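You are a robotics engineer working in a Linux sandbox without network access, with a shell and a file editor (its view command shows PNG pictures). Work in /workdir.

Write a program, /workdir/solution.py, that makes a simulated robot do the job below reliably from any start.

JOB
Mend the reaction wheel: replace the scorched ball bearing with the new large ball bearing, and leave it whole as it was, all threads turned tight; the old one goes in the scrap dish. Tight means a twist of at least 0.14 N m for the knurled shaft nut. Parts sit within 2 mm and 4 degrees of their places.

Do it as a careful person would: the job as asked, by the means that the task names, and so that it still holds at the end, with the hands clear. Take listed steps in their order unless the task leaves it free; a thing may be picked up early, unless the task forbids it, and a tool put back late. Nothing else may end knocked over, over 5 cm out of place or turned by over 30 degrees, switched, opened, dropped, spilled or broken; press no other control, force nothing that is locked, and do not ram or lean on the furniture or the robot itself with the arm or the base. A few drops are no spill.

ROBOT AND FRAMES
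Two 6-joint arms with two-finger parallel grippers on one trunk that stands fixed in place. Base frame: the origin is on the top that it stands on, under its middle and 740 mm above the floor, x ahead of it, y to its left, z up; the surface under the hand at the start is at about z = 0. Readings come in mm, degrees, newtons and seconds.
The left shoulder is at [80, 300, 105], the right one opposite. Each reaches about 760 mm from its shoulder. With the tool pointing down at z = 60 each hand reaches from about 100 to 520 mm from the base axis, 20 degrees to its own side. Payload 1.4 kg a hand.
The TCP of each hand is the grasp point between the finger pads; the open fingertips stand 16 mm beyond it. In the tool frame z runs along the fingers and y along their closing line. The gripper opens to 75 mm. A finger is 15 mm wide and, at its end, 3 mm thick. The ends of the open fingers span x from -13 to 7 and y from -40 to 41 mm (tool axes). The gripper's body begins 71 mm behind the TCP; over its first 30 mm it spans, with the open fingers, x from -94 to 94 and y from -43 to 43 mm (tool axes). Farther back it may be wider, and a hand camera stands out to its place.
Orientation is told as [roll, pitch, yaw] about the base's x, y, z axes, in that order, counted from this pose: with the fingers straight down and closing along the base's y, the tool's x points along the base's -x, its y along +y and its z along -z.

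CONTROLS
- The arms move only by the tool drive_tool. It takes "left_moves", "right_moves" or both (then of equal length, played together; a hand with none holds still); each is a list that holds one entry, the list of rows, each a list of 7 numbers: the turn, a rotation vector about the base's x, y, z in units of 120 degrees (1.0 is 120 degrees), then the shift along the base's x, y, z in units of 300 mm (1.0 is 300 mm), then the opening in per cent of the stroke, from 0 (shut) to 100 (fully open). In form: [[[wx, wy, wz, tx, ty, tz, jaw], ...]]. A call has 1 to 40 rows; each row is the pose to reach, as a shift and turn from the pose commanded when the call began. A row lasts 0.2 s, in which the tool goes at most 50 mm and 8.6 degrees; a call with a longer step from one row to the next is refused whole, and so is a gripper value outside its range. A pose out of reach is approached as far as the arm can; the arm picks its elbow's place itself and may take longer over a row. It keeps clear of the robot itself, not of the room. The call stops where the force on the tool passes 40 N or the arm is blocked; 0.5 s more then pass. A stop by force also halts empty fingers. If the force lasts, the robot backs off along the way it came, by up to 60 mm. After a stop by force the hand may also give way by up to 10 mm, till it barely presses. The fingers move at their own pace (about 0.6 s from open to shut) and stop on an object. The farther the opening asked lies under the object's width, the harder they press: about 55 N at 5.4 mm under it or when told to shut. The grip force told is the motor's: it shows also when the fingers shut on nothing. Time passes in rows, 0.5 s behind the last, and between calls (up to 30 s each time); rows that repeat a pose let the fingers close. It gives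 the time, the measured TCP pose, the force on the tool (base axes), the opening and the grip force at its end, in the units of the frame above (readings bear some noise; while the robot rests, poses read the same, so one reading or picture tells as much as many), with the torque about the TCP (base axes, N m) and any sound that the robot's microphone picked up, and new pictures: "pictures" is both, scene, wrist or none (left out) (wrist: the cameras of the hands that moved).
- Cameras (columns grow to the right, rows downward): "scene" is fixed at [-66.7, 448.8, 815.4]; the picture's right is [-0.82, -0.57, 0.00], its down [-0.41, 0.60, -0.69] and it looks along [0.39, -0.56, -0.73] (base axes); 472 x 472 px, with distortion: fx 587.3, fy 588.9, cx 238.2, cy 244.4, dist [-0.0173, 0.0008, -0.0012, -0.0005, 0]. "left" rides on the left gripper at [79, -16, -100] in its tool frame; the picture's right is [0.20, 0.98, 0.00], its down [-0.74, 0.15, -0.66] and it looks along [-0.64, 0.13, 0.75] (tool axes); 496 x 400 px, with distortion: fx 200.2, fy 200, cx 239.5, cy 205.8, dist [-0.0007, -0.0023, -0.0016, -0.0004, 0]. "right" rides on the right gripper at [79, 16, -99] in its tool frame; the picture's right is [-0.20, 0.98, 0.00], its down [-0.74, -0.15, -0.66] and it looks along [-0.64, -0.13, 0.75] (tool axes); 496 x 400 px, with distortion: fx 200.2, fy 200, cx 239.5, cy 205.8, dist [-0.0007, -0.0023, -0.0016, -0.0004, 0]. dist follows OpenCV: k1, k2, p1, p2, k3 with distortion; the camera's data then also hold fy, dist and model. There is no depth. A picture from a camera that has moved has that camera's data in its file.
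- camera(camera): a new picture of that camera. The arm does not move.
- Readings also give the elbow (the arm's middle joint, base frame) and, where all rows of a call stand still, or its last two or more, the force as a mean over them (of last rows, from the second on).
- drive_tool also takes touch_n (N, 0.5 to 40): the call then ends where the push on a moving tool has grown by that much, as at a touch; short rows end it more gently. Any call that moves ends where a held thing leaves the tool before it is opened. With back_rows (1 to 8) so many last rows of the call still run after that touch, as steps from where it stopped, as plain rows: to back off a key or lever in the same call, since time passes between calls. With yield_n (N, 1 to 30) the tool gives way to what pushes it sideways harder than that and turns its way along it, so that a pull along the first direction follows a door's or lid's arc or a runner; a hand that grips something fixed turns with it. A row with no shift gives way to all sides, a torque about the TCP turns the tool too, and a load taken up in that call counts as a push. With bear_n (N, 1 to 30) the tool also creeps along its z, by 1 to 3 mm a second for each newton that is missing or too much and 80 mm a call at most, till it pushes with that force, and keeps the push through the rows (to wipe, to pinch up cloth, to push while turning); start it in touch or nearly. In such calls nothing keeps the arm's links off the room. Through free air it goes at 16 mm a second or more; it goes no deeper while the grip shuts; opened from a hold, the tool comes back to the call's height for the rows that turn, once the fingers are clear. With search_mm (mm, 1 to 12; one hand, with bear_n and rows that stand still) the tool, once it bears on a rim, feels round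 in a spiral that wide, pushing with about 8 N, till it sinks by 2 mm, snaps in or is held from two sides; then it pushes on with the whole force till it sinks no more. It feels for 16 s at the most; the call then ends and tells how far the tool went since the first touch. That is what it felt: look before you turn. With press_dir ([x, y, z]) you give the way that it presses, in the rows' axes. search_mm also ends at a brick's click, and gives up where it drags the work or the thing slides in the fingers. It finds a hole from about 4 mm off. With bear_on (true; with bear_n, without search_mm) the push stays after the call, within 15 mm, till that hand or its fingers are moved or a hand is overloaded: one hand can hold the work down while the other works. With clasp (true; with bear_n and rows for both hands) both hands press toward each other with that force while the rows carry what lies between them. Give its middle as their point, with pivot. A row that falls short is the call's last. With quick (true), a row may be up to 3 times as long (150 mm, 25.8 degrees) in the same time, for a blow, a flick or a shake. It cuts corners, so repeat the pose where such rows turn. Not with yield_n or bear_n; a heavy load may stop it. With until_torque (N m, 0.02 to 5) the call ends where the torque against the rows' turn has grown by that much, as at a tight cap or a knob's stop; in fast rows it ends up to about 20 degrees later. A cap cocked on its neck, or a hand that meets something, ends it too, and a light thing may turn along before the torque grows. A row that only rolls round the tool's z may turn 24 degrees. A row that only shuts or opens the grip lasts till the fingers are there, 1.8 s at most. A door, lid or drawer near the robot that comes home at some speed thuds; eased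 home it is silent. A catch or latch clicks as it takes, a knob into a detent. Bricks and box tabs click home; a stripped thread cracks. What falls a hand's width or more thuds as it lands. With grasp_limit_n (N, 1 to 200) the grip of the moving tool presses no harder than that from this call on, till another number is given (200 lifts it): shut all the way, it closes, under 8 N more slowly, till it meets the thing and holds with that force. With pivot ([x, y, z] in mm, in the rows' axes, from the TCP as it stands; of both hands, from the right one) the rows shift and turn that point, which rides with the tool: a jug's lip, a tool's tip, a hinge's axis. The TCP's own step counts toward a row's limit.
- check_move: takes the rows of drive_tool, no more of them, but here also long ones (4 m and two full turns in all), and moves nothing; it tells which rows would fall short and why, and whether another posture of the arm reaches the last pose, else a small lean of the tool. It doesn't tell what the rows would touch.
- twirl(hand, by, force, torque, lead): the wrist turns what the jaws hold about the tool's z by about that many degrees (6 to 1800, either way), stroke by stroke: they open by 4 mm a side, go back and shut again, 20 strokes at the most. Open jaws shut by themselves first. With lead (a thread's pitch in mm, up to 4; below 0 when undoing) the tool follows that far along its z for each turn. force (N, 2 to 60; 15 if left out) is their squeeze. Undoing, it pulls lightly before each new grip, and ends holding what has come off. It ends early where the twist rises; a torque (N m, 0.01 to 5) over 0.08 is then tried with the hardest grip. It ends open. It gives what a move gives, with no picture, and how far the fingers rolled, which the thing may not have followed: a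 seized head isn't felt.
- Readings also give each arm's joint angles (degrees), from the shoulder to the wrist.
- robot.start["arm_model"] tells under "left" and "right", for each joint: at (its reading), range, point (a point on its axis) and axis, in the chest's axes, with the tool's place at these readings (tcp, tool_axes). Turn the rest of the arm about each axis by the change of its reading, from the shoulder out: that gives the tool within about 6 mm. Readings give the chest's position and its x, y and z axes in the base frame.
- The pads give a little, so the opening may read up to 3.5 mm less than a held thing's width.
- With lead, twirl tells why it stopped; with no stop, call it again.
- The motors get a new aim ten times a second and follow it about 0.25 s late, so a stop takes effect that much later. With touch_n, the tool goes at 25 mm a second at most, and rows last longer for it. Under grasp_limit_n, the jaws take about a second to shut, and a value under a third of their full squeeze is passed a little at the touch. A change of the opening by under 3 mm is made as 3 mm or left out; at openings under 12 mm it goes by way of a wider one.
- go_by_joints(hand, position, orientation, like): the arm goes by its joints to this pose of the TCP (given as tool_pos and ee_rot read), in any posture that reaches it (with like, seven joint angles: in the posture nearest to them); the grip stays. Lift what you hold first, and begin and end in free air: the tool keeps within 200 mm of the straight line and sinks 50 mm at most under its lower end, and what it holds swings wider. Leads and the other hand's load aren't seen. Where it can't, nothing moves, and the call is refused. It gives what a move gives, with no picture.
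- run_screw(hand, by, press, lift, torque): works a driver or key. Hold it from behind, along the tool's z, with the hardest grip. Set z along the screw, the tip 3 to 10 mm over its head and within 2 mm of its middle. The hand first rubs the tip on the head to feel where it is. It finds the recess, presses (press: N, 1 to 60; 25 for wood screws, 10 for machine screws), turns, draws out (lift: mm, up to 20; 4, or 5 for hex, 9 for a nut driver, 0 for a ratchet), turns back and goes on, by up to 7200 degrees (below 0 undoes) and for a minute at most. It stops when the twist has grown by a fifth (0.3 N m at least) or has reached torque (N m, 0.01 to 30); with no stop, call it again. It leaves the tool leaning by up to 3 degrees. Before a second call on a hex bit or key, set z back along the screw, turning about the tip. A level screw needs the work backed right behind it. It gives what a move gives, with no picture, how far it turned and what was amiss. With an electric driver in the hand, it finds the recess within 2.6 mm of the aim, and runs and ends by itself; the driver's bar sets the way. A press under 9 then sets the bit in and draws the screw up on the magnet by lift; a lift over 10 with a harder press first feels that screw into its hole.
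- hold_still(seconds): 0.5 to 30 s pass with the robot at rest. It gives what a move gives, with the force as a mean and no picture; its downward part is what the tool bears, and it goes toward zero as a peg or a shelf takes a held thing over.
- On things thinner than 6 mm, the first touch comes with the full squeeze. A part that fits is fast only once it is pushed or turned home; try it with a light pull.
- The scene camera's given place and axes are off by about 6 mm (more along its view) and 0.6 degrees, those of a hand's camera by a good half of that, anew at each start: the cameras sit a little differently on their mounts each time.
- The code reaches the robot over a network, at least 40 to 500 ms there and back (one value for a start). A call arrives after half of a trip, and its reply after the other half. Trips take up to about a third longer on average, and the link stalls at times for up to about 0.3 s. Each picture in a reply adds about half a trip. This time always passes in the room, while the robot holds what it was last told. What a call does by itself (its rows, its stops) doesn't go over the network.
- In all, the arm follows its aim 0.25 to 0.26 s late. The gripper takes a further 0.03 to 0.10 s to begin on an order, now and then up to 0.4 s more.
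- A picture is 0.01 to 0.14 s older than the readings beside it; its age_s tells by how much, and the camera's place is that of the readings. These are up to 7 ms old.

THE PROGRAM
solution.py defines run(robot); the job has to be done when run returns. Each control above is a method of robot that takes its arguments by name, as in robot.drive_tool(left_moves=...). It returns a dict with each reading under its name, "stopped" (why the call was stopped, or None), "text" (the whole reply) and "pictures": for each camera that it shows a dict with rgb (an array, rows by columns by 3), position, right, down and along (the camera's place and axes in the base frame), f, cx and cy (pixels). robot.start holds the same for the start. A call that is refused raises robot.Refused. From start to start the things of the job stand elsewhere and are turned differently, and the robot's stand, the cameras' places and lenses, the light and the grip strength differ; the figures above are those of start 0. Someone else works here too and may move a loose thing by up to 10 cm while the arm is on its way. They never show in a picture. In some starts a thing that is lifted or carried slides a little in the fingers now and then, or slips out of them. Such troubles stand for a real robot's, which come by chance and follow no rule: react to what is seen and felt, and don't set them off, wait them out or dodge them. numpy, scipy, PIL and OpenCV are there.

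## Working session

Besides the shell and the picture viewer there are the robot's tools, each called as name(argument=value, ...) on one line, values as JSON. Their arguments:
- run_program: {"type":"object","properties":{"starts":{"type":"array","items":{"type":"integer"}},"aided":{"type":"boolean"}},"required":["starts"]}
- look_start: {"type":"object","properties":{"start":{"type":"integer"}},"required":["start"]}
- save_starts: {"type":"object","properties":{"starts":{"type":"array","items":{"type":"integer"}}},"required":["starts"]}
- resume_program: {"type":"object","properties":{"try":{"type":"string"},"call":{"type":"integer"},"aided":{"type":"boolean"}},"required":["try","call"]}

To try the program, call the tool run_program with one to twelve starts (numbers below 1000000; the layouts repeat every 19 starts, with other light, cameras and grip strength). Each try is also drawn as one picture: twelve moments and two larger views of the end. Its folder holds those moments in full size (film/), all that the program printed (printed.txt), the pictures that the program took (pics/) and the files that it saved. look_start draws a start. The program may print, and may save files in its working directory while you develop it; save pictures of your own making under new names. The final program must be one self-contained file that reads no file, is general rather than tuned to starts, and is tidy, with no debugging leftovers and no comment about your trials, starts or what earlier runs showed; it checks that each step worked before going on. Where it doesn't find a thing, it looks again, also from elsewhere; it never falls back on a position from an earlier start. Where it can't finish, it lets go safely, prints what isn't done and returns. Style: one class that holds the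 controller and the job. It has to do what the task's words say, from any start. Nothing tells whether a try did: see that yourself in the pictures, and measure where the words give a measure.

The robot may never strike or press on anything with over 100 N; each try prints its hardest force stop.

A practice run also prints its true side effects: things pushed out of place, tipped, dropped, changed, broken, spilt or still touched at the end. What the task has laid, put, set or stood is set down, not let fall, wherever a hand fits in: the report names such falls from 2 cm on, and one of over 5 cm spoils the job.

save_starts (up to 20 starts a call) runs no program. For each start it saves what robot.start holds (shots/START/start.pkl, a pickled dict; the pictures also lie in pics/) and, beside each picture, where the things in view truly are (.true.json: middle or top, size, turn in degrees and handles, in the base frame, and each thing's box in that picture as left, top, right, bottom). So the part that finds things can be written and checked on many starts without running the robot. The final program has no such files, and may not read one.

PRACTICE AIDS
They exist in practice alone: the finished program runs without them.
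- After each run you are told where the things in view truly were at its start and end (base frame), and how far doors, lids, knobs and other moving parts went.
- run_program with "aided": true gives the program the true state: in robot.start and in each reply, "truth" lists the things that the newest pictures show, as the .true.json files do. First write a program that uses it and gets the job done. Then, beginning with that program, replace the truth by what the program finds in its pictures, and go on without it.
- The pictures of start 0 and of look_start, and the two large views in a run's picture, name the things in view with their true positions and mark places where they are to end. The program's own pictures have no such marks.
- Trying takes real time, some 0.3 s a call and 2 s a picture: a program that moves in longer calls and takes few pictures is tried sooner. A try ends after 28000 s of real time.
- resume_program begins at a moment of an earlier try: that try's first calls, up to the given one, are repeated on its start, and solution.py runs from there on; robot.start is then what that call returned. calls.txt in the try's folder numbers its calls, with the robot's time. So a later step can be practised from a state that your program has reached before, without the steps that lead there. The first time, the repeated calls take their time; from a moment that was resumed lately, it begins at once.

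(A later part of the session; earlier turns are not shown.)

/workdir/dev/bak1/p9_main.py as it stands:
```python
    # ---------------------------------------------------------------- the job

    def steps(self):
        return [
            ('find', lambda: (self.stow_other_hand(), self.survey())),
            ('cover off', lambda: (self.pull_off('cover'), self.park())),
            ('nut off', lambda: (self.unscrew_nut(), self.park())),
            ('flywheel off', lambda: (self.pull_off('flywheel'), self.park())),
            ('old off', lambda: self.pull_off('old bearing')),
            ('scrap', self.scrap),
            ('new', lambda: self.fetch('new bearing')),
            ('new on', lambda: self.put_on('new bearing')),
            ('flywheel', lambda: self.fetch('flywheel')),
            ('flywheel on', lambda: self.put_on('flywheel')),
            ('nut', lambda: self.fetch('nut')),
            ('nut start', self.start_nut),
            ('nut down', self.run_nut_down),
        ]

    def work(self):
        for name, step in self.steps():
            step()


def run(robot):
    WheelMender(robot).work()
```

```bash
cd /workdir; cat dev/p2_eye.py
```

```text
    # ---------------------------------------------------------------- seeing

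    def snap(self):
        """The newest picture of the hand's camera, in linear light with the table as white."""
        if self.hand not in self.now['pictures']:
            self.call('camera', camera=self.hand)
        picture = self.now['pictures'].pop(self.hand)
        if self.mount is None:
            axes = np.transpose([picture['right'], picture['down'], picture['along']])
            self.mount = np.linalg.inv(self.read_pose(self.hand)) @ pose(
                picture['position'], Rotation.from_matrix(axes).as_matrix())
        image = (picture['rgb'].astype(np.float32) / 255) ** 2.2
        pixels = image[::4, ::4].reshape(-1, 3)
        light = pixels @ LIGHT
        white = np.median(pixels[light >= np.percentile(light, 75)], axis=0)
        return SimpleNamespace(
            image=image / white, q=self.q, width=self.width, held=self.held,
            matrix=np.array([[picture['f'], 0, picture['cx']],
                             [0, picture.get('fy', picture['f']), picture['cy']], [0, 0, 1]]),
            dist=np.array(picture.get('dist', np.zeros(5)), float))

    def orient(self, view):
        """Place a view's camera by the arm's model as it stands, and mask the hand in it."""
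        view.tool = self.true_chain(view.q)[0]
        view.camera = view.tool @ self.mount
        view.eye = view.camera[:3, 3]
        view.blind = self.shade(view, [carry(view.tool, c) for c in self.hand_pieces(view.width)])
        return view

    @staticmethod
    def hand_pieces(width):
        """Corners of convex pieces that make up the hand, in tool axes."""
        pieces = [box(BODY)]
        for side in (1, -1):
            sections = [box([(x, 7), (side * width / 2, side * (width / 2 + thick)), (z,)])
                        for z, x, thick in FINGER_SECTIONS]
            pieces += [np.vstack(pair) for pair in zip(sections, sections[1:])]
        return pieces

    @staticmethod
    def project(view, points):
        local = (np.asarray(points, float) - view.eye) @ view.camera[:3, :3]
        x, y = np.moveaxis(local[..., :2] / np.maximum(local[..., 2:], 1.0), -1, 0)
        k1, k2, p1, p2, k3 = view.dist
        r = np.minimum(x * x + y * y, 3.5)
        gain = 1 + r * (k1 + r * (k2 + r * k3))
        bent = np.stack([x * gain + 2 * p1 * x * y + p2 * (r + 2 * x * x),
                         y * gain + p1 * (r + 2 * y * y) + 2 * p2 * x * y], -1)
        return bent * np.diag(view.matrix)[:2] + view.matrix[:2, 2]

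    @staticmethod
    def ground(view, pixels, height):
        """Where the rays through pixels meet a level plane; far away for those that rise."""
        flat = cv2.undistortPoints(np.reshape(pixels, (-1, 1, 2)).astype(float), view.matrix,
                                   view.dist)[:, 0]
        rays = np.c_[flat, np.ones(len(flat))] @ view.camera[:3, :3].T
        return view.eye + rays * (height - view.eye[2]) / np.minimum(rays[:, 2:], -1e-3)

    def shade(self, view, pieces, margin=2):
        """A mask of what convex pieces cover in a view."""
        mask = np.zeros(view.image.shape[:2], np.uint8)
        for piece in pieces:
            corners = np.clip(self.project(view, piece), -3e4, 3e4).round().astype(np.int32)
            cv2.fillConvexPoly(mask, cv2.convexHull(corners), 1)
        return cv2.dilate(mask, np.ones((2 * margin + 1,) * 2, np.uint8))

    @staticmethod
    def sample(image, pixels, border=0.0, mode=cv2.INTER_LINEAR):
        grid = pixels.astype(np.float32).reshape(-1, pixels.shape[-2], 2)
        values = cv2.remap(image, grid, None, mode, borderValue=(border,) * 4)
        return values.reshape(pixels.shape[:-1] + image.shape[2:])

    def hides(self, mask, pixels):
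        inner = np.pad(mask[4:-4, 4:-4], 4, constant_values=1)
        return self.sample(inner, pixels, 1, cv2.INTER_NEAREST) > 0

    def trace(self, view, frame, outline):
        """An outline's points in the base frame and in the picture, with its normals there."""
        edges = outline(carry(np.linalg.inv(frame), view.eye))
        points = carry(frame, edges[:, :3])
        pixels = self.project(view, points)
        along = unit(self.project(view, carry(frame, edges[:, :3] + 0.2 * edges[:, 3:])) - pixels)
        return points, pixels, along[:, ::-1] * [-1, 1]

    def scan(self, view, frame, outline, plane, blind, shifts):
        """The one of these shifts that lays an outline on the strongest rising edges."""
        points, _, normals = self.trace(view, frame, outline)
        pixels = self.project(view, points + shifts[:, None])
        smooth = np.sqrt(np.maximum(cv2.GaussianBlur(plane, (0, 0), 0.8), 0) + 0.01)
        rise = self.sample(smooth, pixels + 1.5 * normals) - self.sample(smooth,
                                                                         pixels - 1.5 * normals)
        scores = (np.clip(rise, -0.1, 0.25) * ~self.hides(blind, pixels)).mean(axis=1)
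        return nudge(frame, np.r_[shifts[scores.argmax()], 0, 0, 0]), scores.max()

    def fit(self, view, frame, doubt, outline, plane, blind, is_edge, reaches=(4, 2.5, 1.5, 1.5)):
        """Move a pose till its outline lies on the picture's edges; doubt is its covariance."""
        twist, prior = np.zeros(6), np.linalg.inv(doubt)
        for reach in reaches:
            start = nudge(frame, twist)
            points, pixels, normals = self.trace(view, start, outline)
            steps = np.arange(-reach - 3, reach + 3.01, 0.5)
            across = pixels[:, None] + steps[:, None] * normals[:, None]
            along = (normals[:, ::-1] * [0.7, -0.7])[:, None]
            values = sum(self.sample(plane, across + k * along, mode=cv2.INTER_CUBIC)
                         for k in (-1, 0, 1)) / 3
            slope = ndimage.gaussian_filter1d(values, 1.5, axis=1, order=1)
            rows, peak = np.arange(len(points)), slope[:, 6:-6].argmax(axis=1) + 6
            a, b, c = (slope[rows, peak + k] for k in (-1, 0, 1))
            offset = steps[peak] + 0.25 * (a - c) / np.minimum(a - 2 * b + c, -1e-9)
            shown = ~self.hides(blind, pixels)
            good = shown & (b >= a) & (b >= c) & is_edge(values[rows, peak - 4],
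                                                         values[rows, peak + 4])
            pull = np.stack([((self.project(view, points + 0.05 * axis) - pixels) * normals).sum(1)
                             for axis in np.eye(3)], -1) / 0.05
            jacobian = np.c_[pull, np.radians(np.cross(points - start[:3, 3], pull))][good]
            offset, change = offset[good], np.zeros(6)
            for loose in (4, 2, 1, 1, 1):
                miss = offset - jacobian @ change
                weight = 1 / (0.3 ** 2 * (1 + (miss / (0.2 * reach * loose)) ** 2))
                known = jacobian.T @ (jacobian * weight[:, None]) + prior
                change = np.linalg.solve(known, jacobian.T @ (weight * offset) - prior @ twist)
            twist = twist + change
        count = int((np.abs(offset - jacobian @ change) < 0.5).sum())
        return SimpleNamespace(pose=nudge(frame, twist), doubt=np.linalg.inv(known), count=count,
                               share=count / max(shown.sum(), 1))

    def fit_fingers(self, view):
        """Find the camera's true place on the hand from the fingers' outlines."""
        edges = []
        for side in (1, -1):
            corners = (FINGER_EDGE + [0, view.width / 2, 0]) * [1, side, 1]
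            corners[-1] = corners[-2] + 0.65 * (corners[-1] - corners[-2])
            for start, end, count in zip(corners, corners[1:], (12, 3, 2, 8, 8)):
                edges.append(stroke(start, end, count) * [1, 1, 1, -side, -side, -side])
        edges = np.vstack(edges)
        self.orient(view)
        plane, blind = view.image @ LIGHT, np.zeros_like(view.blind)
        shifts = box([np.arange(-14, 14.1)] * 2 + [(-6, 0, 6)]) @ view.camera[:3, :3].T
        rough = self.scan(view, view.tool, lambda eye: edges, plane, blind, shifts)[0]
        found = self.fit(view, rough, np.diag([25.0] * 3 + [1e-4] * 3), lambda eye: edges, plane,
                         blind, lambda low, high: (low < 0.35 * high) & (high > 0.2))
        return carry(np.linalg.inv(view.tool), found.pose[:3, 3]), found.count

    @staticmethod
    def jig_outline(eye):
        edges = []
        for start, end in zip(PLATE, np.roll(PLATE, -1, axis=0)):
            faces_eye = (start + end) @ (eye[:2] - start) > 0
            height = 0 if faces_eye else PLATE_TOP
            edges += [stroke([*a, height], [*b, height], 20) for a, b in
                      ((start, start + 0.55 * (end - start)), (start + 0.45 * (end - start), end))]
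        for start, end, count in zip(LABEL, np.roll(LABEL, -1, axis=0), (3, 30, 3, 30)):
            edges.append(stroke([*start, PLATE_TOP + 0.2], [*end, PLATE_TOP + 0.2], count))
        return np.vstack(edges)

    @staticmethod
    def part_outline(name, eye):
        part, edges = PARTS[name], []
        for points in (ring(*edge) for edge in part.rings):
            normals = UP + part.slope * unit(points[:, :3] * [1, 1, 0])
            edges.append(points[((eye - points[:, :3]) * normals).sum(axis=1) > 0])
        return np.vstack(edges)

    def on_shaft(self, name, height=None):
        """A part's pose in the wheel: at a height over its seat, or where it is known to be."""
        return self.jig @ pose(UP * (PARTS[name].seat + (self.stack[name] if height is None
                                                          else height)))

    def behind_load(self, view):
        """A mask of what the hand and its load hide."""
        if not view.held:
            return view.blind
        load = carry(view.tool @ view.held.pose, solid(PARTS[view.held.name].profile))
        return view.blind | self.shade(view, [load], 3)

    def fit_jig(self, view, reaches=(6, 3, 2, 1.5)):
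        """Fit the jig's plate and label; also give the fit's slope along the unknowns."""
        self.orient(view)
        pieces = [carry(self.jig, solid(TRAY))]
        pieces += [carry(self.on_shaft(name), solid(PARTS[name].profile)) for name in self.stack]
        lever = np.eye(6)
        lever[:3, 3:] = np.radians(np.cross(np.eye(3), self.jig[:3, 3] - view.tool[:3, 3])).T
        hand = np.c_[self.true_chain(view.q)[1], np.kron(np.eye(2), view.tool[:3, :3]), np.eye(6)]
        slope = np.c_[-lever @ hand, np.eye(6)[:, [0, 1, 5]]]
        found = self.fit(view, self.jig, slope @ self.doubt @ slope.T, self.jig_outline,
                         view.image @ LIGHT, self.behind_load(view) | self.shade(view, pieces, 3),
                         lambda low, high: (low < 0.12 * high) & (high > 0.2), reaches)
        return found, slope

    def register(self, view, reaches=(6, 3, 2, 1.5)):
        """Correct the arm's model by the jig in a view; tell whether the jig was seen."""
        keep = np.ones(21)
        keep[12:18] = np.exp(-np.abs(view.q - self.q_seen).max() / 40)
        drift = (1 - keep[12] ** 2) * np.square([1] * 3 + [0.3] * 3)
        self.error *= keep
        self.doubt *= np.outer(keep, keep)
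        self.doubt[12:18, 12:18] += np.diag(drift + np.square([0.3] * 3 + [0.1] * 3))
        self.q_seen = view.q
        found, slope = self.fit_jig(view, reaches)
        view.registered = found.count >= 30 and found.share > 0.45
        if view.registered:
            before = slope @ self.doubt @ slope.T
            gain = self.doubt @ slope.T @ np.linalg.inv(before)
            seen = np.linalg.inv(view.tool) @ found.pose
            for _ in range(3):
                self.error += gain @ gap(self.true_chain(view.q)[0] @ seen, self.jig)
            self.doubt += gain @ (found.doubt - before) @ gain.T
            self.orient(view)
        return view.registered

    def look(self):
        view = self.snap()
        self.register(view)
        return view

    def fit_part(self, view, name, frame, spread, span=0):
        """Fit a part near a pose; spread: its doubt sideways, in height and in tilt."""
        part = PARTS[name]
        plane = view.image @ part.channel

        def outline(eye):
            return self.part_outline(name, eye)

        if span:
            steps = np.arange(-span, span + 0.1, 0.8)
            frame = self.scan(view, frame, outline, plane, view.blind, box([steps, steps, [0]]))[0]
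        side, height, tilt = spread
        found = self.fit(view, frame, np.diag(np.square([side, side, height, tilt, tilt, 0.01])),
                         outline, plane, view.blind, lambda low, high: high - low > part.step)
        found.good = found.count >= 14 and found.share > 0.35
        return found

    def nut_hole(self, view, frame):
        """The middle of the dark hole in the nut's top, taken to be at that pose's height."""
        edges, plane = ring(*PARTS['nut'].rings[0]), view.image @ LIGHT
        steps = np.arange(-4, 4.1, 0.5)
        frame = self.scan(view, frame, lambda eye: edges, plane, view.blind,
                          box([steps, steps, [0]]))[0]
        found = self.fit(view, frame, np.diag(np.square([2, 2] + [0.01] * 4)), lambda eye: edges,
                         plane, view.blind, lambda low, high: low < 0.7 * high, (2, 1.5))
        return carry(found.pose, UP * PARTS['nut'].top) if found.count >= 12 else None

    def nut_height(self, view, guess):
        """The nut's height over its seat, or None if it is not seen on the shaft's axis."""
        hole = self.nut_hole(view, self.on_shaft('nut', guess))
        if hole is None:
            return None
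        ray, aside = hole - view.eye, (hole - self.jig[:3, 3])[:2]
        back = aside @ ray[:2] / (ray[:2] @ ray[:2])
        return guess - back * ray[2] if np.linalg.norm(aside - back * ray[:2]) < 0.9 else None

    def shaft_height(self, view, name):
        """How far over its seat a view shows a part on the shaft, or None if it isn't there."""
        if name == 'nut':
            heights = [self.nut_height(view, guess) for guess in (2, 6)]
            return next((height for height in heights if height is not None), None)
        shifts = box([[0], [0], np.arange(-2, SHAFT_TIP - PARTS[name].seat, 0.8)])
        frame = self.scan(view, self.on_shaft(name, 0), lambda eye: self.part_outline(name, eye),
                          view.image @ PARTS[name].channel, view.blind, shifts)[0]
        found = self.fit_part(view, name, frame, (0.3, 2, 1.5))
        if not found.good:
            return None
        edge = carry(found.pose, circle(*PARTS[name].profile[0]))
        return edge[:, 2].max() - PARTS[name].seat

    def blobs(self, view, colour, height):
        """The outlines of all patches of a colour, as points on a level plane."""
        mask = colour(*np.moveaxis(cv2.GaussianBlur(view.image, (0, 0), 0.6), -1, 0))
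        mask = cv2.morphologyEx((mask & (view.blind == 0)).astype(np.uint8), cv2.MORPH_CLOSE,
                                np.ones((3, 3), np.uint8))
        for contour in cv2.findContours(mask, cv2.RETR_EXTERNAL, cv2.CHAIN_APPROX_NONE)[0]:
            if len(contour) >= 10:
                points = self.ground(view, contour, height)[:, :2]
                if np.linalg.norm(points - self.column, axis=1).max() < 780:
                    yield points.astype(np.float32)

    def sightings(self, view, name):
        """Where a part may lie on the table in a view, and how well its outline fits there."""
        part, seen = PARTS[name], []
        height, radius = part.rings[-1][:2]
        for points in self.blobs(view, part.colour, height):
            middle, size = cv2.minEnclosingCircle(points)
            if 0.6 < size / radius < 1.9 and not self.on_jig(middle, 0):
                found = self.fit_part(view, name, pose([*middle, 0]), (4, 2.5, 0.3), 6 + radius / 3)
                found.rough = np.array(middle)
                seen.append(found)
        return seen

    def on_jig(self, point, margin):
        local = carry(np.linalg.inv(self.jig), [*point[:2], 0])[:2]
        return bool(np.all(np.abs(local) < PLATE.max(axis=0) + margin))

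    def see_dish(self, view):
        """The scrap dish's pose as fitted in a view, or None."""
        def outline(eye):
            return silhouette(box(DISH.spans), eye)

        plane, blind, fits = view.image @ NOT_RED, self.behind_load(view), []
        steps = np.arange(-24, 24.1, 3)
        for points in self.blobs(view, DISH.colour, DISH.top / 2):
            middle, sides, _ = cv2.minAreaRect(points)
            if 50 < max(sides) < 220:
                rough = max((self.scan(view, pose([*middle, 0], turn(UP * yaw)), outline, plane,
                                       blind, box([steps, steps, [0]]))
                             for yaw in range(0, 180, 8)), key=lambda pair: pair[1])[0]
                fits.append(self.fit(view, rough, np.diag(np.square([6, 6, 2.5, 0.3, 0.3, 6])),
                                     outline, plane, blind, lambda low, high: low < 0.6 * high,
                                     WIDE_REACHES))
        return max((found for found in fits if found.count >= 30 and found.share > 0.35),
                   key=lambda found: found.count, default=None)

    def find_jig(self, view):
        """Look for the jig under each blue patch of the cover's size, at any turn."""
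        self.orient(view)
        cover, best = PARTS['cover'], (45, None)
        plane = view.image @ LIGHT
        steps = np.arange(-24, 24.1, 3)
        for points in self.blobs(view, is_blue, cover.seat + cover.rings[-1][0]):
            middle, size = cv2.minEnclosingCircle(points)
            if not 40 < size < 95:
                continue
            tries = [self.scan(view, pose([*middle, 0], turn(UP * yaw)), self.jig_outline, plane,
                               view.blind, box([steps, steps, [0]])) for yaw in range(-180, 180, 5)]
            for frame, _ in sorted(tries, key=lambda pair: -pair[1])[:6]:
                self.error[18:] = [*frame[:2, 3], gap(frame, np.eye(4))[5]]
                count = self.fit_jig(view, WIDE_REACHES)[0].count
                if count > best[0]:
                    best = (count, self.error[18:].copy())
        return best

    def clear_table(self, views):
        """A grid of table points, and how far each is from all that isn't plain, bare table."""
        grid = box([np.arange(0, 700, 5), np.arange(-750, 750, 5), [0]])
        clear = np.zeros(len(grid), bool)
        for view in views:
            light = np.log(cv2.GaussianBlur(view.image @ LIGHT, (0, 0), 1) + 0.01)
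            rough = cv2.morphologyEx(light, cv2.MORPH_GRADIENT, np.ones((3, 3), np.uint8))
            tint = np.ptp(cv2.blur(view.image, (3, 3)), axis=2)
            taken = (light < np.log(0.4)) | (rough > 0.1) | (tint > 0.16) | (view.blind > 0)
            pixels = self.project(view, grid).reshape(300, -1, 2)
            clear |= (~self.hides(taken.astype(np.uint8), pixels).ravel()
                      & (np.linalg.norm(grid - view.eye, axis=1) < 600))
        room = ndimage.distance_transform_edt(np.pad(clear.reshape(300, -1), 1))[1:-1, 1:-1]
        return grid, 5 * room.ravel()
```

```bash
cd /workdir; cat dev/p3_hand.py dev/p4_job.py
```

```text
    # ---------------------------------------------------------------- reaching and carrying

    @staticmethod
    def grip_of(name, lean=0.0):
        """A part's pose in tool axes when it is gripped with the hand leaning outward."""
        axes = turn([0, lean, 0]) @ DOWN
        toe = ((PAD_MIDDLE - FINGER_EDGE[1:3]) @ axes[:, 2]).max()
        return pose(PAD_MIDDLE - axes[:, 2] * (PARTS[name].toe + toe), axes)

    def hand_for(self, foot, grip, yaw=0.0, tip=0.0):
        """The hand's pose that stands a gripped part upright at foot, or tipped outward by tip."""
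        direction = self.bearing_of(foot)
        axes = turn(UP * (direction + yaw)) @ DOWN
        axis = axes @ grip[:3, 2]
        axes = turn(unit(np.cross(axis, UP)) * np.degrees(np.arccos(min(axis[2], 1)))) @ axes
        axes = turn(turn(UP * direction) @ [0, -tip, 0]) @ axes
        return pose(foot - axes @ grip[:3, 3], axes)

    def reach(self, foot, grip, yaw=0.0):
        """Like hand_for, tipped outward no more than the arm needs to get there."""
        for tip in range(0, 46, 2):
            goal = self.hand_for(foot, grip, yaw, tip)
            if self.joints_for(goal) is not None:
                return goal
        raise RuntimeError('a place is out of reach')

    def yaw_of(self, grip):
        """How far the hand is rolled from facing away from the arm's column."""
        heading = turn(-UP * self.bearing_of(carry(self.tool, grip[:3, 3]))) @ self.tool[:3, 1]
        return np.degrees(np.arctan2(-heading[0], heading[1]))

    def obstacles(self, skip=()):
        """Upright cylinders (x, y, radius, top) round all that the hand has to keep off."""
        mast = self.now['chest position'][:2]
        cylinders = [(*mast, 48, 85), (*mast, 28, 900), (*self.column, 62, 900),
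                     (self.column[0], -self.column[1], 62, 900),
                     (*self.jig[:2, 3], 57, 24), (*self.jig[:2, 3], 7, SHAFT_TIP)]
        cylinders += [(*carry(self.jig, [*corner * 0.6, 0])[:2], 46, 20) for corner in PLATE]
        stands = {**self.places, **{name: self.on_shaft(name) for name in self.stack}}
        for name, frame in stands.items():
            if name == 'dish' and name not in skip:
                cylinders += [(*carry(frame, [x, y, 0])[:2], 25, DISH.top)
                              for x in (-35, 0, 35) for y in (-20, 20)]
            elif name not in skip:
                cylinders += [(*frame[:2, 3], radius, frame[2, 3] + height)
                              for height, radius in PARTS[name].profile[1:]]
        return np.array(cylinders)

    def clearance(self, goal, width, obstacles):
        """How far the hand and its load stay from the obstacles."""
        pieces = self.hand_pieces(width) + [box(CAMERA_BODY)]
        points = [(piece[:, None] + share * (piece - piece[:, None])).reshape(-1, 3)
                  for piece in pieces for share in (0.25, 0.5)]
        if self.held:
            points.append(carry(self.held.pose, solid(PARTS[self.held.name].profile[:2])[::4]))
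        points = carry(goal, np.vstack(points))
        aside = np.linalg.norm(points[:, None, :2] - obstacles[:, :2], axis=2) - obstacles[:, 2]
        return np.maximum(aside, points[:, 2:] - obstacles[:, 3]).min()

    def route(self, foot, grip, yaw=0.0):
        """Poses up, across and down to a part's place, as low as the things in between allow."""
        goal, obstacles = self.reach(foot, grip, yaw), self.obstacles()
        obstacles = obstacles[obstacles[:, 3] < 500]
        here = carry(self.tool, grip[:3, 3])
        if np.linalg.norm(here[:2] - foot[:2]) < 12:
            return [goal]
        base = max(grip[2, 3] - FINGER_EDGE[1, 2], 0) * (self.held is None)
        for level in np.arange(22, 150, 12) - base:
            rise = here[2] < level - 3
            start = self.reach(np.r_[here[:2], level], grip, self.yaw_of(grip)) if rise else self.tool
            end = self.reach(np.r_[foot[:2], level], grip, yaw) if foot[2] < level else goal
            ends = (self.solve(start, self.q)[0], self.joints_for(end))
            if all(self.clearance(self.true_chain(self.between(*ends, share))[0],
                                  max(self.jaw, self.width), obstacles) > 9
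                   for share in np.linspace(0.08, 0.92, 12)):
                break
        return [start] * int(rise) + [end] + [goal] * int(foot[2] < level)

    def travel(self, foot, grip, yaw=0.0):
        self.go(*self.route(foot, grip, yaw), pictures='wrist')

    def rise(self, height):
        """Go straight up, leaning outward where the arm needs that."""
        grip = self.held.pose if self.held else pose([0, 0, 0], self.tool[:3, :3].T)
        self.go(self.reach(carry(self.tool, grip[:3, 3]) + UP * height, grip, self.yaw_of(grip)),
                speed=100, free=False, pictures='wrist')

    def align(self, goal_in, side, height=None, tries=4):
        """Look and correct until the hand is at the pose that goal_in reads from the view."""
        for attempt in range(tries + 1):
            goal = goal_in(self.look())
            miss = gap(goal, self.tool)
            worst = max(np.linalg.norm(miss[:2]) / side, abs(miss[2]) / (height or 1.2 * side),
                        np.linalg.norm(miss[3:5]) / max(side, 1.2))
            if worst < 1 + 0.2 * attempt or attempt == tries:
                return
            self.go(goal, pictures='wrist')

    def grasp(self, name, frame, squeeze=200):
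        """Shut the fingers on a part that stands at frame."""
        self.set_jaw(0, grasp_limit_n=squeeze)
        if not -4 < self.width - PARTS[name].width < 1.5:
            raise RuntimeError('the %s could not be gripped' % name)
        self.held = SimpleNamespace(name=name, pose=np.linalg.inv(self.tool) @ frame)

    def release(self, spare=12):
        name, self.held = self.held.name, None
        self.set_jaw(PARTS[name].width + spare)

    def load_foot(self):
        return carry(self.tool, self.held.pose[:3, 3])

    def gauge(self, view, spread=(1.5, 1.5, 1.5)):
        """Measure how the held part sits in the fingers."""
        found = self.fit_part(view, self.held.name, view.tool @ self.held.pose, spread, 4)
        if found.good:
            self.held.pose = np.linalg.inv(view.tool) @ found.pose

    # ---------------------------------------------------------------- finding things

    def stow_other_hand(self):
        """Swing the idle hand out to its own side, out of the way."""
        hand = 'right' if self.hand == 'left' else 'left'
        start, outward = self.read_pose(hand), -np.sign(self.column[1])
        goal = pose([210, outward * 470, 185], turn(UP * outward * 48) @ turn([0, -10, 0]) @ DOWN)
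        twist = gap(goal, start)
        rows = [[*(twist[3:] * k / 1440), *(twist[:3] * k / 3600), 100.0] for k in range(1, 13)]
        self.call('drive_tool', **{hand + '_moves': [np.array(rows).tolist()]})

    def overlook(self, direction, distance=205):
        """A view of the table from high up."""
        axes = turn(UP * direction) @ turn([0, -12, 0]) @ DOWN
        self.go(pose(self.around(direction, distance, 200), axes), jaw=None if self.held else 75,
                pictures='wrist')
        return self.snap()

    def sweep(self, directions=(0, -28, 30, 55, 80)):
        return [self.overlook(-np.sign(self.column[1]) * direction) for direction in directions]

    def survey(self):
        """Calibrate the camera, then find the wheel, the dish, the new bearing and bare table."""
        views = [self.snap()]
        self.stow_other_hand()
        views += self.sweep()
        fits = [self.fit_fingers(view) for view in views]
        most = max(count for _, count in fits)
        if most < 30:
            raise RuntimeError('the camera does not show the fingers')
        self.mount[:3, 3] -= np.median([shift for shift, count in fits if count > 0.8 * most], 0)
        tries = [self.find_jig(view) for view in views]
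        best = int(np.argmax([count for count, _ in tries]))
        if tries[best][1] is None:
            raise RuntimeError('the wheel was not found')
        self.error[18:] = tries[best][1]
        for view in [views[best]] + views[:best] + views[best + 1:]:
            self.register(view, WIDE_REACHES)
        self.grid, self.room = self.clear_table([self.orient(view) for view in views])
        for name in ('dish', 'new bearing'):
            if not self.note(views, name):
                self.search(name)

    def note(self, views, name):
        """Take a thing's place from the fit that is best and that most other fits agree with."""
        if name == 'dish':
            seen = [found for found in map(self.see_dish, views) if found]
        else:
            seen = [found for view in views for found in self.sightings(view, name) if found.good]

        def support(found):
            return found.count + sum(other.count for other in seen if np.linalg.norm(
                other.pose[:2, 3] - found.pose[:2, 3]) < 20)

        if seen:
            self.places[name] = max(seen, key=support).pose
        return bool(seen)

    def search(self, name):
        """Look for a thing from high up: toward where it was last, then all over the table."""
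        last = self.places.pop(name)[:3, 3] if name in self.places else self.lost_at
        self.rise(max(170 - self.tool[2, 3], 0))
        stands = [(direction, distance) for distance in (205, 330)
                  for direction in -np.sign(self.column[1]) * np.array([70, 45, 20, -5, -30, -60])]
        if last is not None:
            inward = -np.sign(self.column[1])
            direction = inward * min(inward * self.bearing_of(last), 72)
            distance = np.clip(np.linalg.norm(last[:2] - self.column), 190, 340)
            stands = [(direction, distance), (direction - inward * 18, 205)] + stands
        for stand in stands:
            view = self.overlook(*stand)
            self.register(view)
            if self.note([view], name):
                return
        raise RuntimeError('the %s was not found' % name)

    # ---------------------------------------------------------------- on the table

    def hold_for(self, name, foot):
        """The yaw and the grip that take a part off the table with room round the hand."""
        obstacles, width, options = self.obstacles([name]), PARTS[name].width + 20, []
        for lean in range(0, 37, 6):
            grip = self.grip_of(name, lean)
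            for yaw in (0, 30, -30, 60, -60, 90, -90):
                goals = [self.hand_for(foot + UP * height, grip, yaw) for height in (0, 30)]
                if all(self.joints_for(goal) is not None for goal in goals):
                    room = min(self.clearance(goal, width, obstacles) for goal in goals)
                    options.append((lean + abs(yaw) / 10 + 3 * max(15 - room, 0), yaw, grip))
        if not options:
            raise RuntimeError('the %s is out of reach' % name)
        return min(options, key=lambda option: option[0])[1:]

    def fetch(self, name):
        """Pick a part up from the table."""
        part = PARTS[name]
        above, self.jaw = part.top - part.toe + 18, part.width + 20
        if name not in self.places:
            self.search(name)
        for _ in range(4):
            foot = self.places[name][:3, 3] * [1, 1, 0]
            yaw, grip = self.hold_for(name, foot)
            self.jaw = part.width + 20
            self.travel(foot + UP * above, grip, yaw)
            if not self.note([self.look()], name):
                self.search(name)
            elif np.linalg.norm(self.places[name][:2, 3] - foot[:2]) < 12:
                break
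        else:
            raise RuntimeError('the %s was not found from near by' % name)

        def goal_in(view):
            found = self.fit_part(view, name, self.places[name], (2, 1.5, 0.3), 4)
            if not found.good:
                raise RuntimeError('the %s is no longer under the hand' % name)
            self.places[name] = found.pose
            return self.hand_for(found.pose[:3, 3], grip, yaw)

        foot = self.places[name][:3, 3]
        self.go(*[self.hand_for(foot + UP * height, grip, yaw) for height in (above - 8, 0.5)],
                speed=70, pictures='wrist')
        self.align(goal_in, 1.3, 1.1)
        self.grasp(name, self.places[name])
        del self.places[name]
        self.rise(18)
        self.gauge(self.look())

    def parking_spot(self, name):
        """A bare place near the wheel where the hand can stand a part and take it up again."""
        radius, wheel = PARTS[name].profile[0][1], self.jig[:3, 3]
        distance = np.linalg.norm(self.grid[:, :2] - self.column, axis=1)
        spare = self.room - radius - 22
        for other, frame in self.places.items():
            size = 70 if other == 'dish' else PARTS[other].profile[0][1]
            apart = 70 if 'cover' in (name, other) else 45
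            spare = np.minimum(spare, np.linalg.norm(self.grid - frame[:3, 3], axis=1)
                               - radius - size - apart)
        cost = (np.linalg.norm(self.grid - wheel, axis=1) + 12 * np.maximum(-spare, 0)
                + 3 * np.maximum(np.abs(distance - 290) - 70, 0)
                + 1.5 * np.maximum(self.grid[:, 0] - wheel[0] - 20, 0)
                + 0.6 * np.maximum((wheel[1] - self.grid[:, 1]) * np.sign(self.column[1]) + 60, 0))
        obstacles = self.obstacles()
        for index in np.argsort(cost)[:400:3]:
            goal = self.hand_for(self.grid[index], self.held.pose)
            if (self.joints_for(goal) is not None
                    and self.clearance(goal, PARTS[name].width + 14, obstacles) > 8):
                return self.grid[index]
        raise RuntimeError('there is no room to put the %s down' % name)

    def set_down(self):
        """Stand the held part on a bare place: lower it till the table bears it, and let go."""
        name = self.held.name
        part, spot = PARTS[name], self.parking_spot(name)
        self.travel(spot + UP * 16, self.held.pose)
        self.gauge(self.look())
        for depth in (0, 4, 8):
            self.go(self.reach(spot - UP * depth, self.held.pose), speed=30, free=False,
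                    push=-part.weight - 1)
            if self.load_foot()[2] > -depth - 1:
                break
        self.places[name] = pose(self.load_foot() * [1, 1, 0])
        self.release()
        self.rise(part.top - part.toe + 14)

    def scrap(self, name):
        """Lay a part in the dish, and see it lying there."""
        self.take(name)
        grip = self.held.pose
        for _ in range(4):
            foot = self.places['dish'][:3, 3] * [1, 1, 0]
            self.travel(foot + UP * 50, grip)
            if not self.note([self.look()], 'dish'):
                self.search('dish')
            elif np.linalg.norm(self.places['dish'][:2, 3] - foot[:2]) < 25:
                break
        else:
            raise RuntimeError('the dish was not found from near by')
        foot = carry(self.places['dish'], UP * DISH.floor)
        points = np.vstack([carry(grip, solid(PARTS[name].profile)),
                            *self.hand_pieces(self.width)[1:]])
        lift = foot[2] - carry(self.reach(foot, grip), points)[:, 2].min()
        self.go(*[self.reach(foot + UP * (lift + height), grip) for height in (28, 2)], speed=60)
        if self.load_foot()[2] > foot[2] + lift + 5:
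            self.go(self.reach(foot + UP * lift, grip), speed=30, free=False)
        self.lost_at = self.load_foot()
        self.release(8)
        self.rise(40)
        view = self.look()
        self.note([view], 'dish')
        if not self.in_dish(view, name):
            raise RuntimeError('the %s is not seen in the dish' % name)

    def in_dish(self, view, name):
        for points in self.blobs(view, PARTS[name].colour, self.places['dish'][2, 3] + 10):
            middle, size = cv2.minEnclosingCircle(points)
            local = carry(np.linalg.inv(self.places['dish']), [*middle, 0])
            if 9 < size < 35 and np.all(np.abs(local[:2]) < np.max(DISH.spans[:2], axis=1) - 8):
                return True
        return False
```

```bash
cd /workdir; cat dev/p5_back.py dev/p9_main.py; cat dev/dbg.py dev/mk.py
```

```text
    # ---------------------------------------------------------------- on the shaft

    def over_seat(self, name, height=0.0):
        return self.on_shaft(name, height)[:3, 3]

    def load_height(self):
        return self.load_foot()[2] - PARTS[self.held.name].seat

    @staticmethod
    def clear_height(name):
        """How far over its seat a part has to be to pass over the rest of the wheel."""
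        return SHAFT_TIP + (12 if name == 'cover' else 8) - PARTS[name].seat

    def shaft_grip(self, name):
        """The grip with the least lean in which the arm can lift a part clear of the wheel."""
        foot = self.over_seat(name, self.clear_height(name) + 10)
        for lean in range(0, 30, 2):
            if self.joints_for(self.hand_for(foot, self.grip_of(name, lean))) is not None:
                return self.grip_of(name, lean)
        raise RuntimeError('the wheel is out of reach')

    def above_shaft(self, name, grip):
        """Bring the open fingers over a part in the wheel, and look."""
        part = PARTS[name]
        self.jaw = part.width + 16
        height = max(SHAFT_TIP - part.seat, part.top + self.stack.get(name, 0)) - part.toe + 10
        self.travel(self.over_seat(name, height), grip)
        views = []

        def goal_in(view):
            views.append(view)
            return self.reach(self.over_seat(name, height), grip)

        self.align(goal_in, 3.5)
        return views[-1]

    def grip_on_shaft(self, name):
        grip = self.shaft_grip(name)
        self.above_shaft(name, grip)

        def goal_in(view=None):
            return self.hand_for(self.on_shaft(name)[:3, 3], grip)

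        self.go(goal_in(), speed=60, pictures='wrist')
        self.align(goal_in, 1.1)
        self.grasp(name, self.on_shaft(name))

    def slide(self, way, end):
        """Work the held part up (1) or down (-1) to a height, harder while it doesn't move."""
        name, height = self.held.name, self.load_height()
        force, step = 0.0, 14.0
        while force < 36 and way * (end - height) > 0:
            target = max(height + way * step, -1)
            self.go(self.hand_for(self.over_seat(name, target), self.held.pose), speed=45,
                    push=way * force - PARTS[name].weight * (way < 0 < force), free=False)
            before, height = height, self.load_height()
            self.stack[name] = max(height, 0)
            force, step = (force, 12) if way * (height - before) > 4 else (force + 6.4, 4)
        if force and way * (end - height) > 0:
            self.go(self.hand_for(self.over_seat(name, height), self.held.pose), free=False)
        return way * (end - height) <= 0

    def pull_off(self, name):
        self.grip_on_shaft(name)
        if not self.slide(1, 38 if 'bearing' in name else 9):
            raise RuntimeError('the %s does not come off' % name)
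        self.go(self.reach(self.over_seat(name, self.clear_height(name)), self.held.pose), speed=70,
                free=False)
        order = list(self.stack)
        self.stack = {other: self.stack[other] for other in order[:order.index(name)]}

    def take(self, name):
        """Get a part into the hand from wherever it is."""
        if self.held:
            return
        if name not in self.stack:
            self.fetch(name)
        elif name == 'nut':
            self.unscrew_nut()
        else:
            self.pull_off(name)

    def park(self, name):
        """Get a part out of the wheel and onto the table."""
        if self.held or name in self.stack:
            self.take(name)
            self.set_down()

    def press_on(self, name):
        """Put a part on the shaft and push it home, until it is seen there."""
        part = PARTS[name]
        if name in self.stack:
            self.grip_on_shaft(name)
        else:
            self.take(name)
            self.travel(self.over_seat(name, self.clear_height(name)), self.held.pose)
            for gate in part.gates:
                def goal_in(view):
                    self.gauge(view, (0.8, 0.8, 0.8))
                    return self.reach(self.over_seat(name, gate), self.held.pose)

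                if gate != part.gates[0]:
                    self.go(self.reach(self.over_seat(name, gate), self.held.pose), speed=50,
                            pictures='wrist')
                self.align(goal_in, 0.9 if gate == part.gates[-1] else 1.6, 2.5)
        self.slide(-1, -np.inf)
        self.release()
        height = self.shaft_height(self.above_shaft(name, self.shaft_grip(name)), name)
        if height is None or height > 1.4:
            raise RuntimeError('the %s is not home' % name)
        self.stack[name] = 0.0

    # ---------------------------------------------------------------- the nut

    def grip_nut(self, yaw, squeeze):
        """Open the fingers, roll them to yaw round the nut, measure its height and shut them."""
        grip, self.held = self.grip_of('nut'), None

        def goal_in(view=None):
            height = view and self.nut_height(view, self.stack['nut'])
            if height is not None:
                self.stack['nut'] = height
            return self.hand_for(self.on_shaft('nut')[:3, 3] + UP * 0.5, grip, yaw)

        self.go(goal_in(), jaw=44, spin=110, quick=True, pictures='wrist')
        self.align(goal_in, 1.3, 1.2, 3)
        self.grasp('nut', self.on_shaft('nut'), squeeze)

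    def roll_nut(self, height, yaw, spin=110, **options):
        goal = self.hand_for(self.over_seat('nut', height), self.held.pose, yaw)
        return self.go(goal, spin=spin, quick=True, free=False, **options)

    def unscrew_nut(self):
        """Undo the nut stroke by stroke, until a light pull takes it off."""
        self.above_shaft('nut', self.grip_of('nut'))
        for _ in range(18):
            self.grip_nut(-STROKE, 200)
            self.stack['nut'] += PITCH * STROKE / 180
            height = self.stack['nut']
            self.roll_nut(height, STROKE)
            if height > NUT_LOOSE - 0.7:
                self.roll_nut(height + 2, STROKE, push=4)
                if self.load_height() > height + 4.5:
                    self.roll_nut(22, STROKE)
                    del self.stack['nut']
                    self.roll_nut(22, 0)
                    return
                self.roll_nut(height, STROKE)
        raise RuntimeError('the nut does not come off')

    def start_nut(self):
        """Set the held nut on the shaft's tip, trying until its hole slips over it."""
        nut = PARTS['nut']

        def centre(view, height):
            hole = self.nut_hole(view, pose(np.r_[self.load_foot()[:2], height]))
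            if hole is not None:
                foot = hole - nut.top * (view.tool @ self.held.pose)[:3, 2]
                self.held.pose[:3, 3] = carry(np.linalg.inv(view.tool), foot)

        def goal_in(view):
            centre(view, self.load_foot()[2])
            return self.hand_for(self.over_seat('nut', nut.gates[0]), self.held.pose)

        self.travel(self.over_seat('nut', 18), self.held.pose)
        for _ in range(10):
            self.align(goal_in, 0.7, 1.8)
            self.roll_nut(NUT_LOOSE - 1, 0, speed=20, push=-2.5, pictures='wrist')
            view = self.look()
            height = self.nut_height(view, NUT_LOOSE)
            if (height is not None and height < NUT_LOOSE + 1.6
                    and self.load_foot()[2] < SHAFT_TIP):
                centre(view, nut.seat + height)
                self.stack['nut'] = height
                return
            centre(view, SHAFT_TIP + 0.2)
            self.roll_nut(nut.gates[0] + 1, 0, pictures='wrist')
        raise RuntimeError('the nut does not go on the shaft')

    def screw_on(self, name):
        """Run the nut down until it has stopped the hand twice on its seat.

        The squeeze is light enough that the fingers slip before the thread is overloaded.
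        """
        if name not in self.stack:
            self.take(name)
            self.start_nut()
        else:
            self.above_shaft(name, self.grip_of(name))
        lead, stops, squeeze = PITCH * STROKE / 180, 0, 35
        for _ in range(22):
            if not self.held:
                self.grip_nut(STROKE, squeeze)
            height = self.stack[name]
            self.stack[name] = max(height - lead, 0)
            if height > lead + 0.6:
                self.roll_nut(height - lead, -STROKE, push=-2.5 * (height > NUT_LOOSE - 1.2))
            elif self.roll_nut(self.stack[name], -STROKE, 35, until_torque=TIGHT):
                stops, squeeze = 0, squeeze + 8 * (height < 0.2)
            else:
                stops += 1
            self.held = None
            if stops >= 2 and height < 0.5 and self.yaw_of(self.grip_of(name)) > STROKE - 60:
                self.set_jaw(44)
                self.rise(30)
                return
        raise RuntimeError('the nut does not get tight')

    # ---------------------------------------------------------------- the job

    def recover(self, name):
        """After a setback: free the hand if need be, and find out whether the part is in the wheel."""
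        if self.held and name not in self.stack:
            self.rise(15)
            return
        self.held = None
        self.set_jaw(min(max(self.width, PARTS[name].width) + 14, 75))
        self.rise(max(110 - self.tool[2, 3], 25))
        if name in self.places:
            return
        self.stack.pop(name, None)
        height = self.shaft_height(self.above_shaft('cover', self.shaft_grip('cover')), name)
        if height is not None:
            self.stack[name] = max(height, 0)

    def persist(self, action, name):
        for attempts_left in range(5, -1, -1):
            try:
                return action(name)
            except RuntimeError as error:
                if not attempts_left:
                    raise
                print('Trying again, as %s.' % error)
                self.recover(name)

    def steps(self):
        plan = [('take the cover off', self.park, 'cover'),
                ('take the nut off', self.park, 'nut'),
                ('take the flywheel off', self.park, 'flywheel'),
                ('scrap the old bearing', self.scrap, 'old bearing'),
                ('fit the new bearing', self.press_on, 'new bearing'),
                ('fit the flywheel', self.press_on, 'flywheel'),
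                ('tighten the nut', self.screw_on, 'nut'),
                ('fit the cover', self.press_on, 'cover')]
        return [('find', self.survey)] + [
            (text, lambda a=action, n=name: self.persist(a, n)) for text, action, name in plan]

    def work(self):
        for name, step in self.steps():
            step()


def run(robot):
    WheelMender(robot).work()
"""development wrapper: logging, checkpoints, resuming"""
import sys,pickle,types,os,traceback,copy,json
import numpy as np
np.set_printoptions(precision=2,suppress=True,linewidth=220)
def f(a,n=1): return '['+' '.join(f'{x:.{n}f}' for x in np.ravel(a))+']'
def make(G,resume=None,stop=None,extra=None):
    W=G['WheelMender']; gap=G['gap']
    class Dev(W):
        n=0
        def __init__(s,robot):
            s.views=[]; s.true={}
            if resume:
                s.__dict__.update(pickle.load(open(f'/workdir/runs/{resume[0]}/ck_{resume[1]}.pkl','rb'))); s.robot=robot; s.now['pictures']={}
            else: W.__init__(s,robot); s.note_true(robot.start)
        def note_true(s,o):
            for t in o.get('truth',[]) or []:
                if 'centre' in t: s.true[t['name']]=t
        def call(s,control,**k):
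            o=W.call(s,control,**k); s.n+=1; s.note_true(o)
            ex=[l for l in o['text'].split('\n') if not l.startswith(('left_','right_','clock','chest','left joints','right joints','truth','{','picture'))and l.strip()]
            ex=[l[:160] for l in ex if 'png' not in l]
            if ex or o['stopped']: print('   !!',s.n,o['stopped'],ex)
            return o
        def rel(s,T): return (np.linalg.inv(s.jig)@T)[:3,3]
        def go(s,*goals,**k):
            mot=lambda T:s.solve(T,s.q,s.chain)[0]
            a0=mot(s.aim); m0=mot(s.read_pose(s.hand)); q0=s.q; t0=s.now['clock']; b0,l0=s.bias.copy(),s.lag.copy()
            r=W.go(s,*goals,**k); o=s.now
            open('joints.txt','a').write(json.dumps(dict(n=s.n,dt=o['clock']-t0,a0=list(a0),m0=list(m0),a1=list(mot(s.aim)),m1=list(mot(s.read_pose(s.hand))),want=list(s.solve(goals[-1],s.q)[0]),q0=list(q0),q1=list(s.q),free=k.get('free',True),force=s.force[2],bias=list(b0),lag=list(l0),ok=bool(r)))+'\n')
            print(f" {s.n} t{o['clock']:.0f} go",f(s.rel(goals[-1])),'miss',f(gap(goals[-1],s.tool)),'F',f(o[s.hand+'_contact_force']),'Tz %.2f w %.1f'%(o[s.hand+'_ft_torque'][2],s.width),{a:b for a,b in k.items() if a in('push','jaw')} or '')
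            return r
        def set_jaw(s,w,**k):
            T=s.tool; r=W.set_jaw(s,w,**k); print(f" {s.n} jaw",w,'->',s.width,s.now[s.hand+'_grip_force'],'moved',f(gap(s.tool,T))); return r
        def register(s,v,*a):
            T=np.linalg.inv(s.jig)@s.true_chain(v.q)[0]; r=W.register(s,v,*a)
            print('     reg',r,f(gap(np.linalg.inv(s.jig)@v.tool,T),2) if r else '')
            d=copy.copy(v); d.image=v.image.astype(np.float16); d.held=copy.deepcopy(v.held); d.jig=s.jig; d.n=s.n; d.mount=s.mount.copy(); d.true=copy.deepcopy(s.true); d.stack=dict(s.stack); s.views.append(d)
            return r
        def fit_part(s,v,name,T,*a,**k):
            r=W.fit_part(s,v,name,T,*a,**k); z=r.pose[:3,2]
            print('     fit',name,r.count,'%.2f'%r.share,'at',f(s.rel(r.pose),2),'tilt',f(np.degrees(z[:2])),'moved',f(gap(r.pose,T)[:5]),'sd',f(np.sqrt(np.diag(r.doubt))[:5],2)); return r
        def nut_height(s,v,g):
            r=W.nut_height(s,v,g); print('     nut height',r and round(r,2),'guess %.2f'%g); return r
        def shaft_height(s,v,n):
            r=W.shaft_height(s,v,n); print('     shaft height',n,r and round(r,2)); return r
        def see_dish(s,v):
            r=W.see_dish(s,v); print('     dish',r and (r.count,round(r.share,2),f(s.rel(r.pose)),round(gap(r.pose,np.eye(4))[5]))); return r
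        def recover(s,n):
            s.check('recover'); W.recover(s,n); s.check('recovered')
        def truths(s):
            o=s.true.get('wheel0') or s.true.get('wheel cover')
            if o:
                s.true.setdefault('wheel0',o)
                print('   TRUTH',' | '.join(f"{n[:9]} {f(np.array(t['centre'][:2])-o['centre'][:2],0)} z{t['foot_top_z'][0]:.0f} tilt{t['tilt']}" for n,t in s.true.items() if n[:4] not in('leaf','whee','meta','wris') or n=='wheel cover'))
        def check(s,name):
            d={k:v for k,v in s.__dict__.items() if k not in('robot','views')}; d['now']={k:v for k,v in s.now.items() if k!='pictures'}
            pickle.dump(d,open(f'ck_{s.n}.pkl','wb')); print(f"== {name}: checkpoint {s.n} t={s.now['clock']:.0f} bias",f(s.bias,2),'lag',f(s.lag,2),'err',f(s.error[:6]),'jig',f(s.error[18:]),{k:f(s.rel(v)[:2],0) for k,v in s.places.items()}); s.truths()
        def steps(s):
            out=[]; on=not resume; 
            def wrap(i,name,fn):
                def g():
                    s.stage=i; s.check(name); fn()
                return name,g
            for i,(name,fn) in enumerate(W.steps(s)):
                if name==stop: break
                if not resume or i>=s.stage: out.append(wrap(i,name,fn))
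            s.last_stage=i+(name!=stop)
            return out
    def run(robot):
        m=Dev(robot)
        try:
            if extra is None or not getattr(extra,'only',0): m.work(); m.stage=m.last_stage
            if extra: m.check('extra'); extra(m)
            m.check('end')
        except Exception: traceback.print_exc(file=sys.stdout); m.check('failed')
        finally: pickle.dump(m.views,open('views.pkl','wb'))
    return run
"""python3 dev/mk.py [resume=RUN:CALL] [stop=NAME] [extra=FILE] [final]"""
import sys; sys.path.insert(0,'/workdir/dev')
import build
a=dict(x.split('=') if '=' in x else (x,1) for x in sys.argv[1:]); src=build.source()
if 'final' not in a:
    r=a.get('resume'); r=r and (r.split(':')[0],int(r.split(':')[1]))
    src+='\n\nextra=None\n'+(open(a['extra']).read() if 'extra' in a else '')+f"\nimport sys; sys.path.insert(0,'/workdir/dev')\nimport dbg\nrun=dbg.make(globals(),{r!r},{a.get('stop')!r},extra)\n"
open('/workdir/solution.py','w').write(src); compile(src,'s','exec')
```

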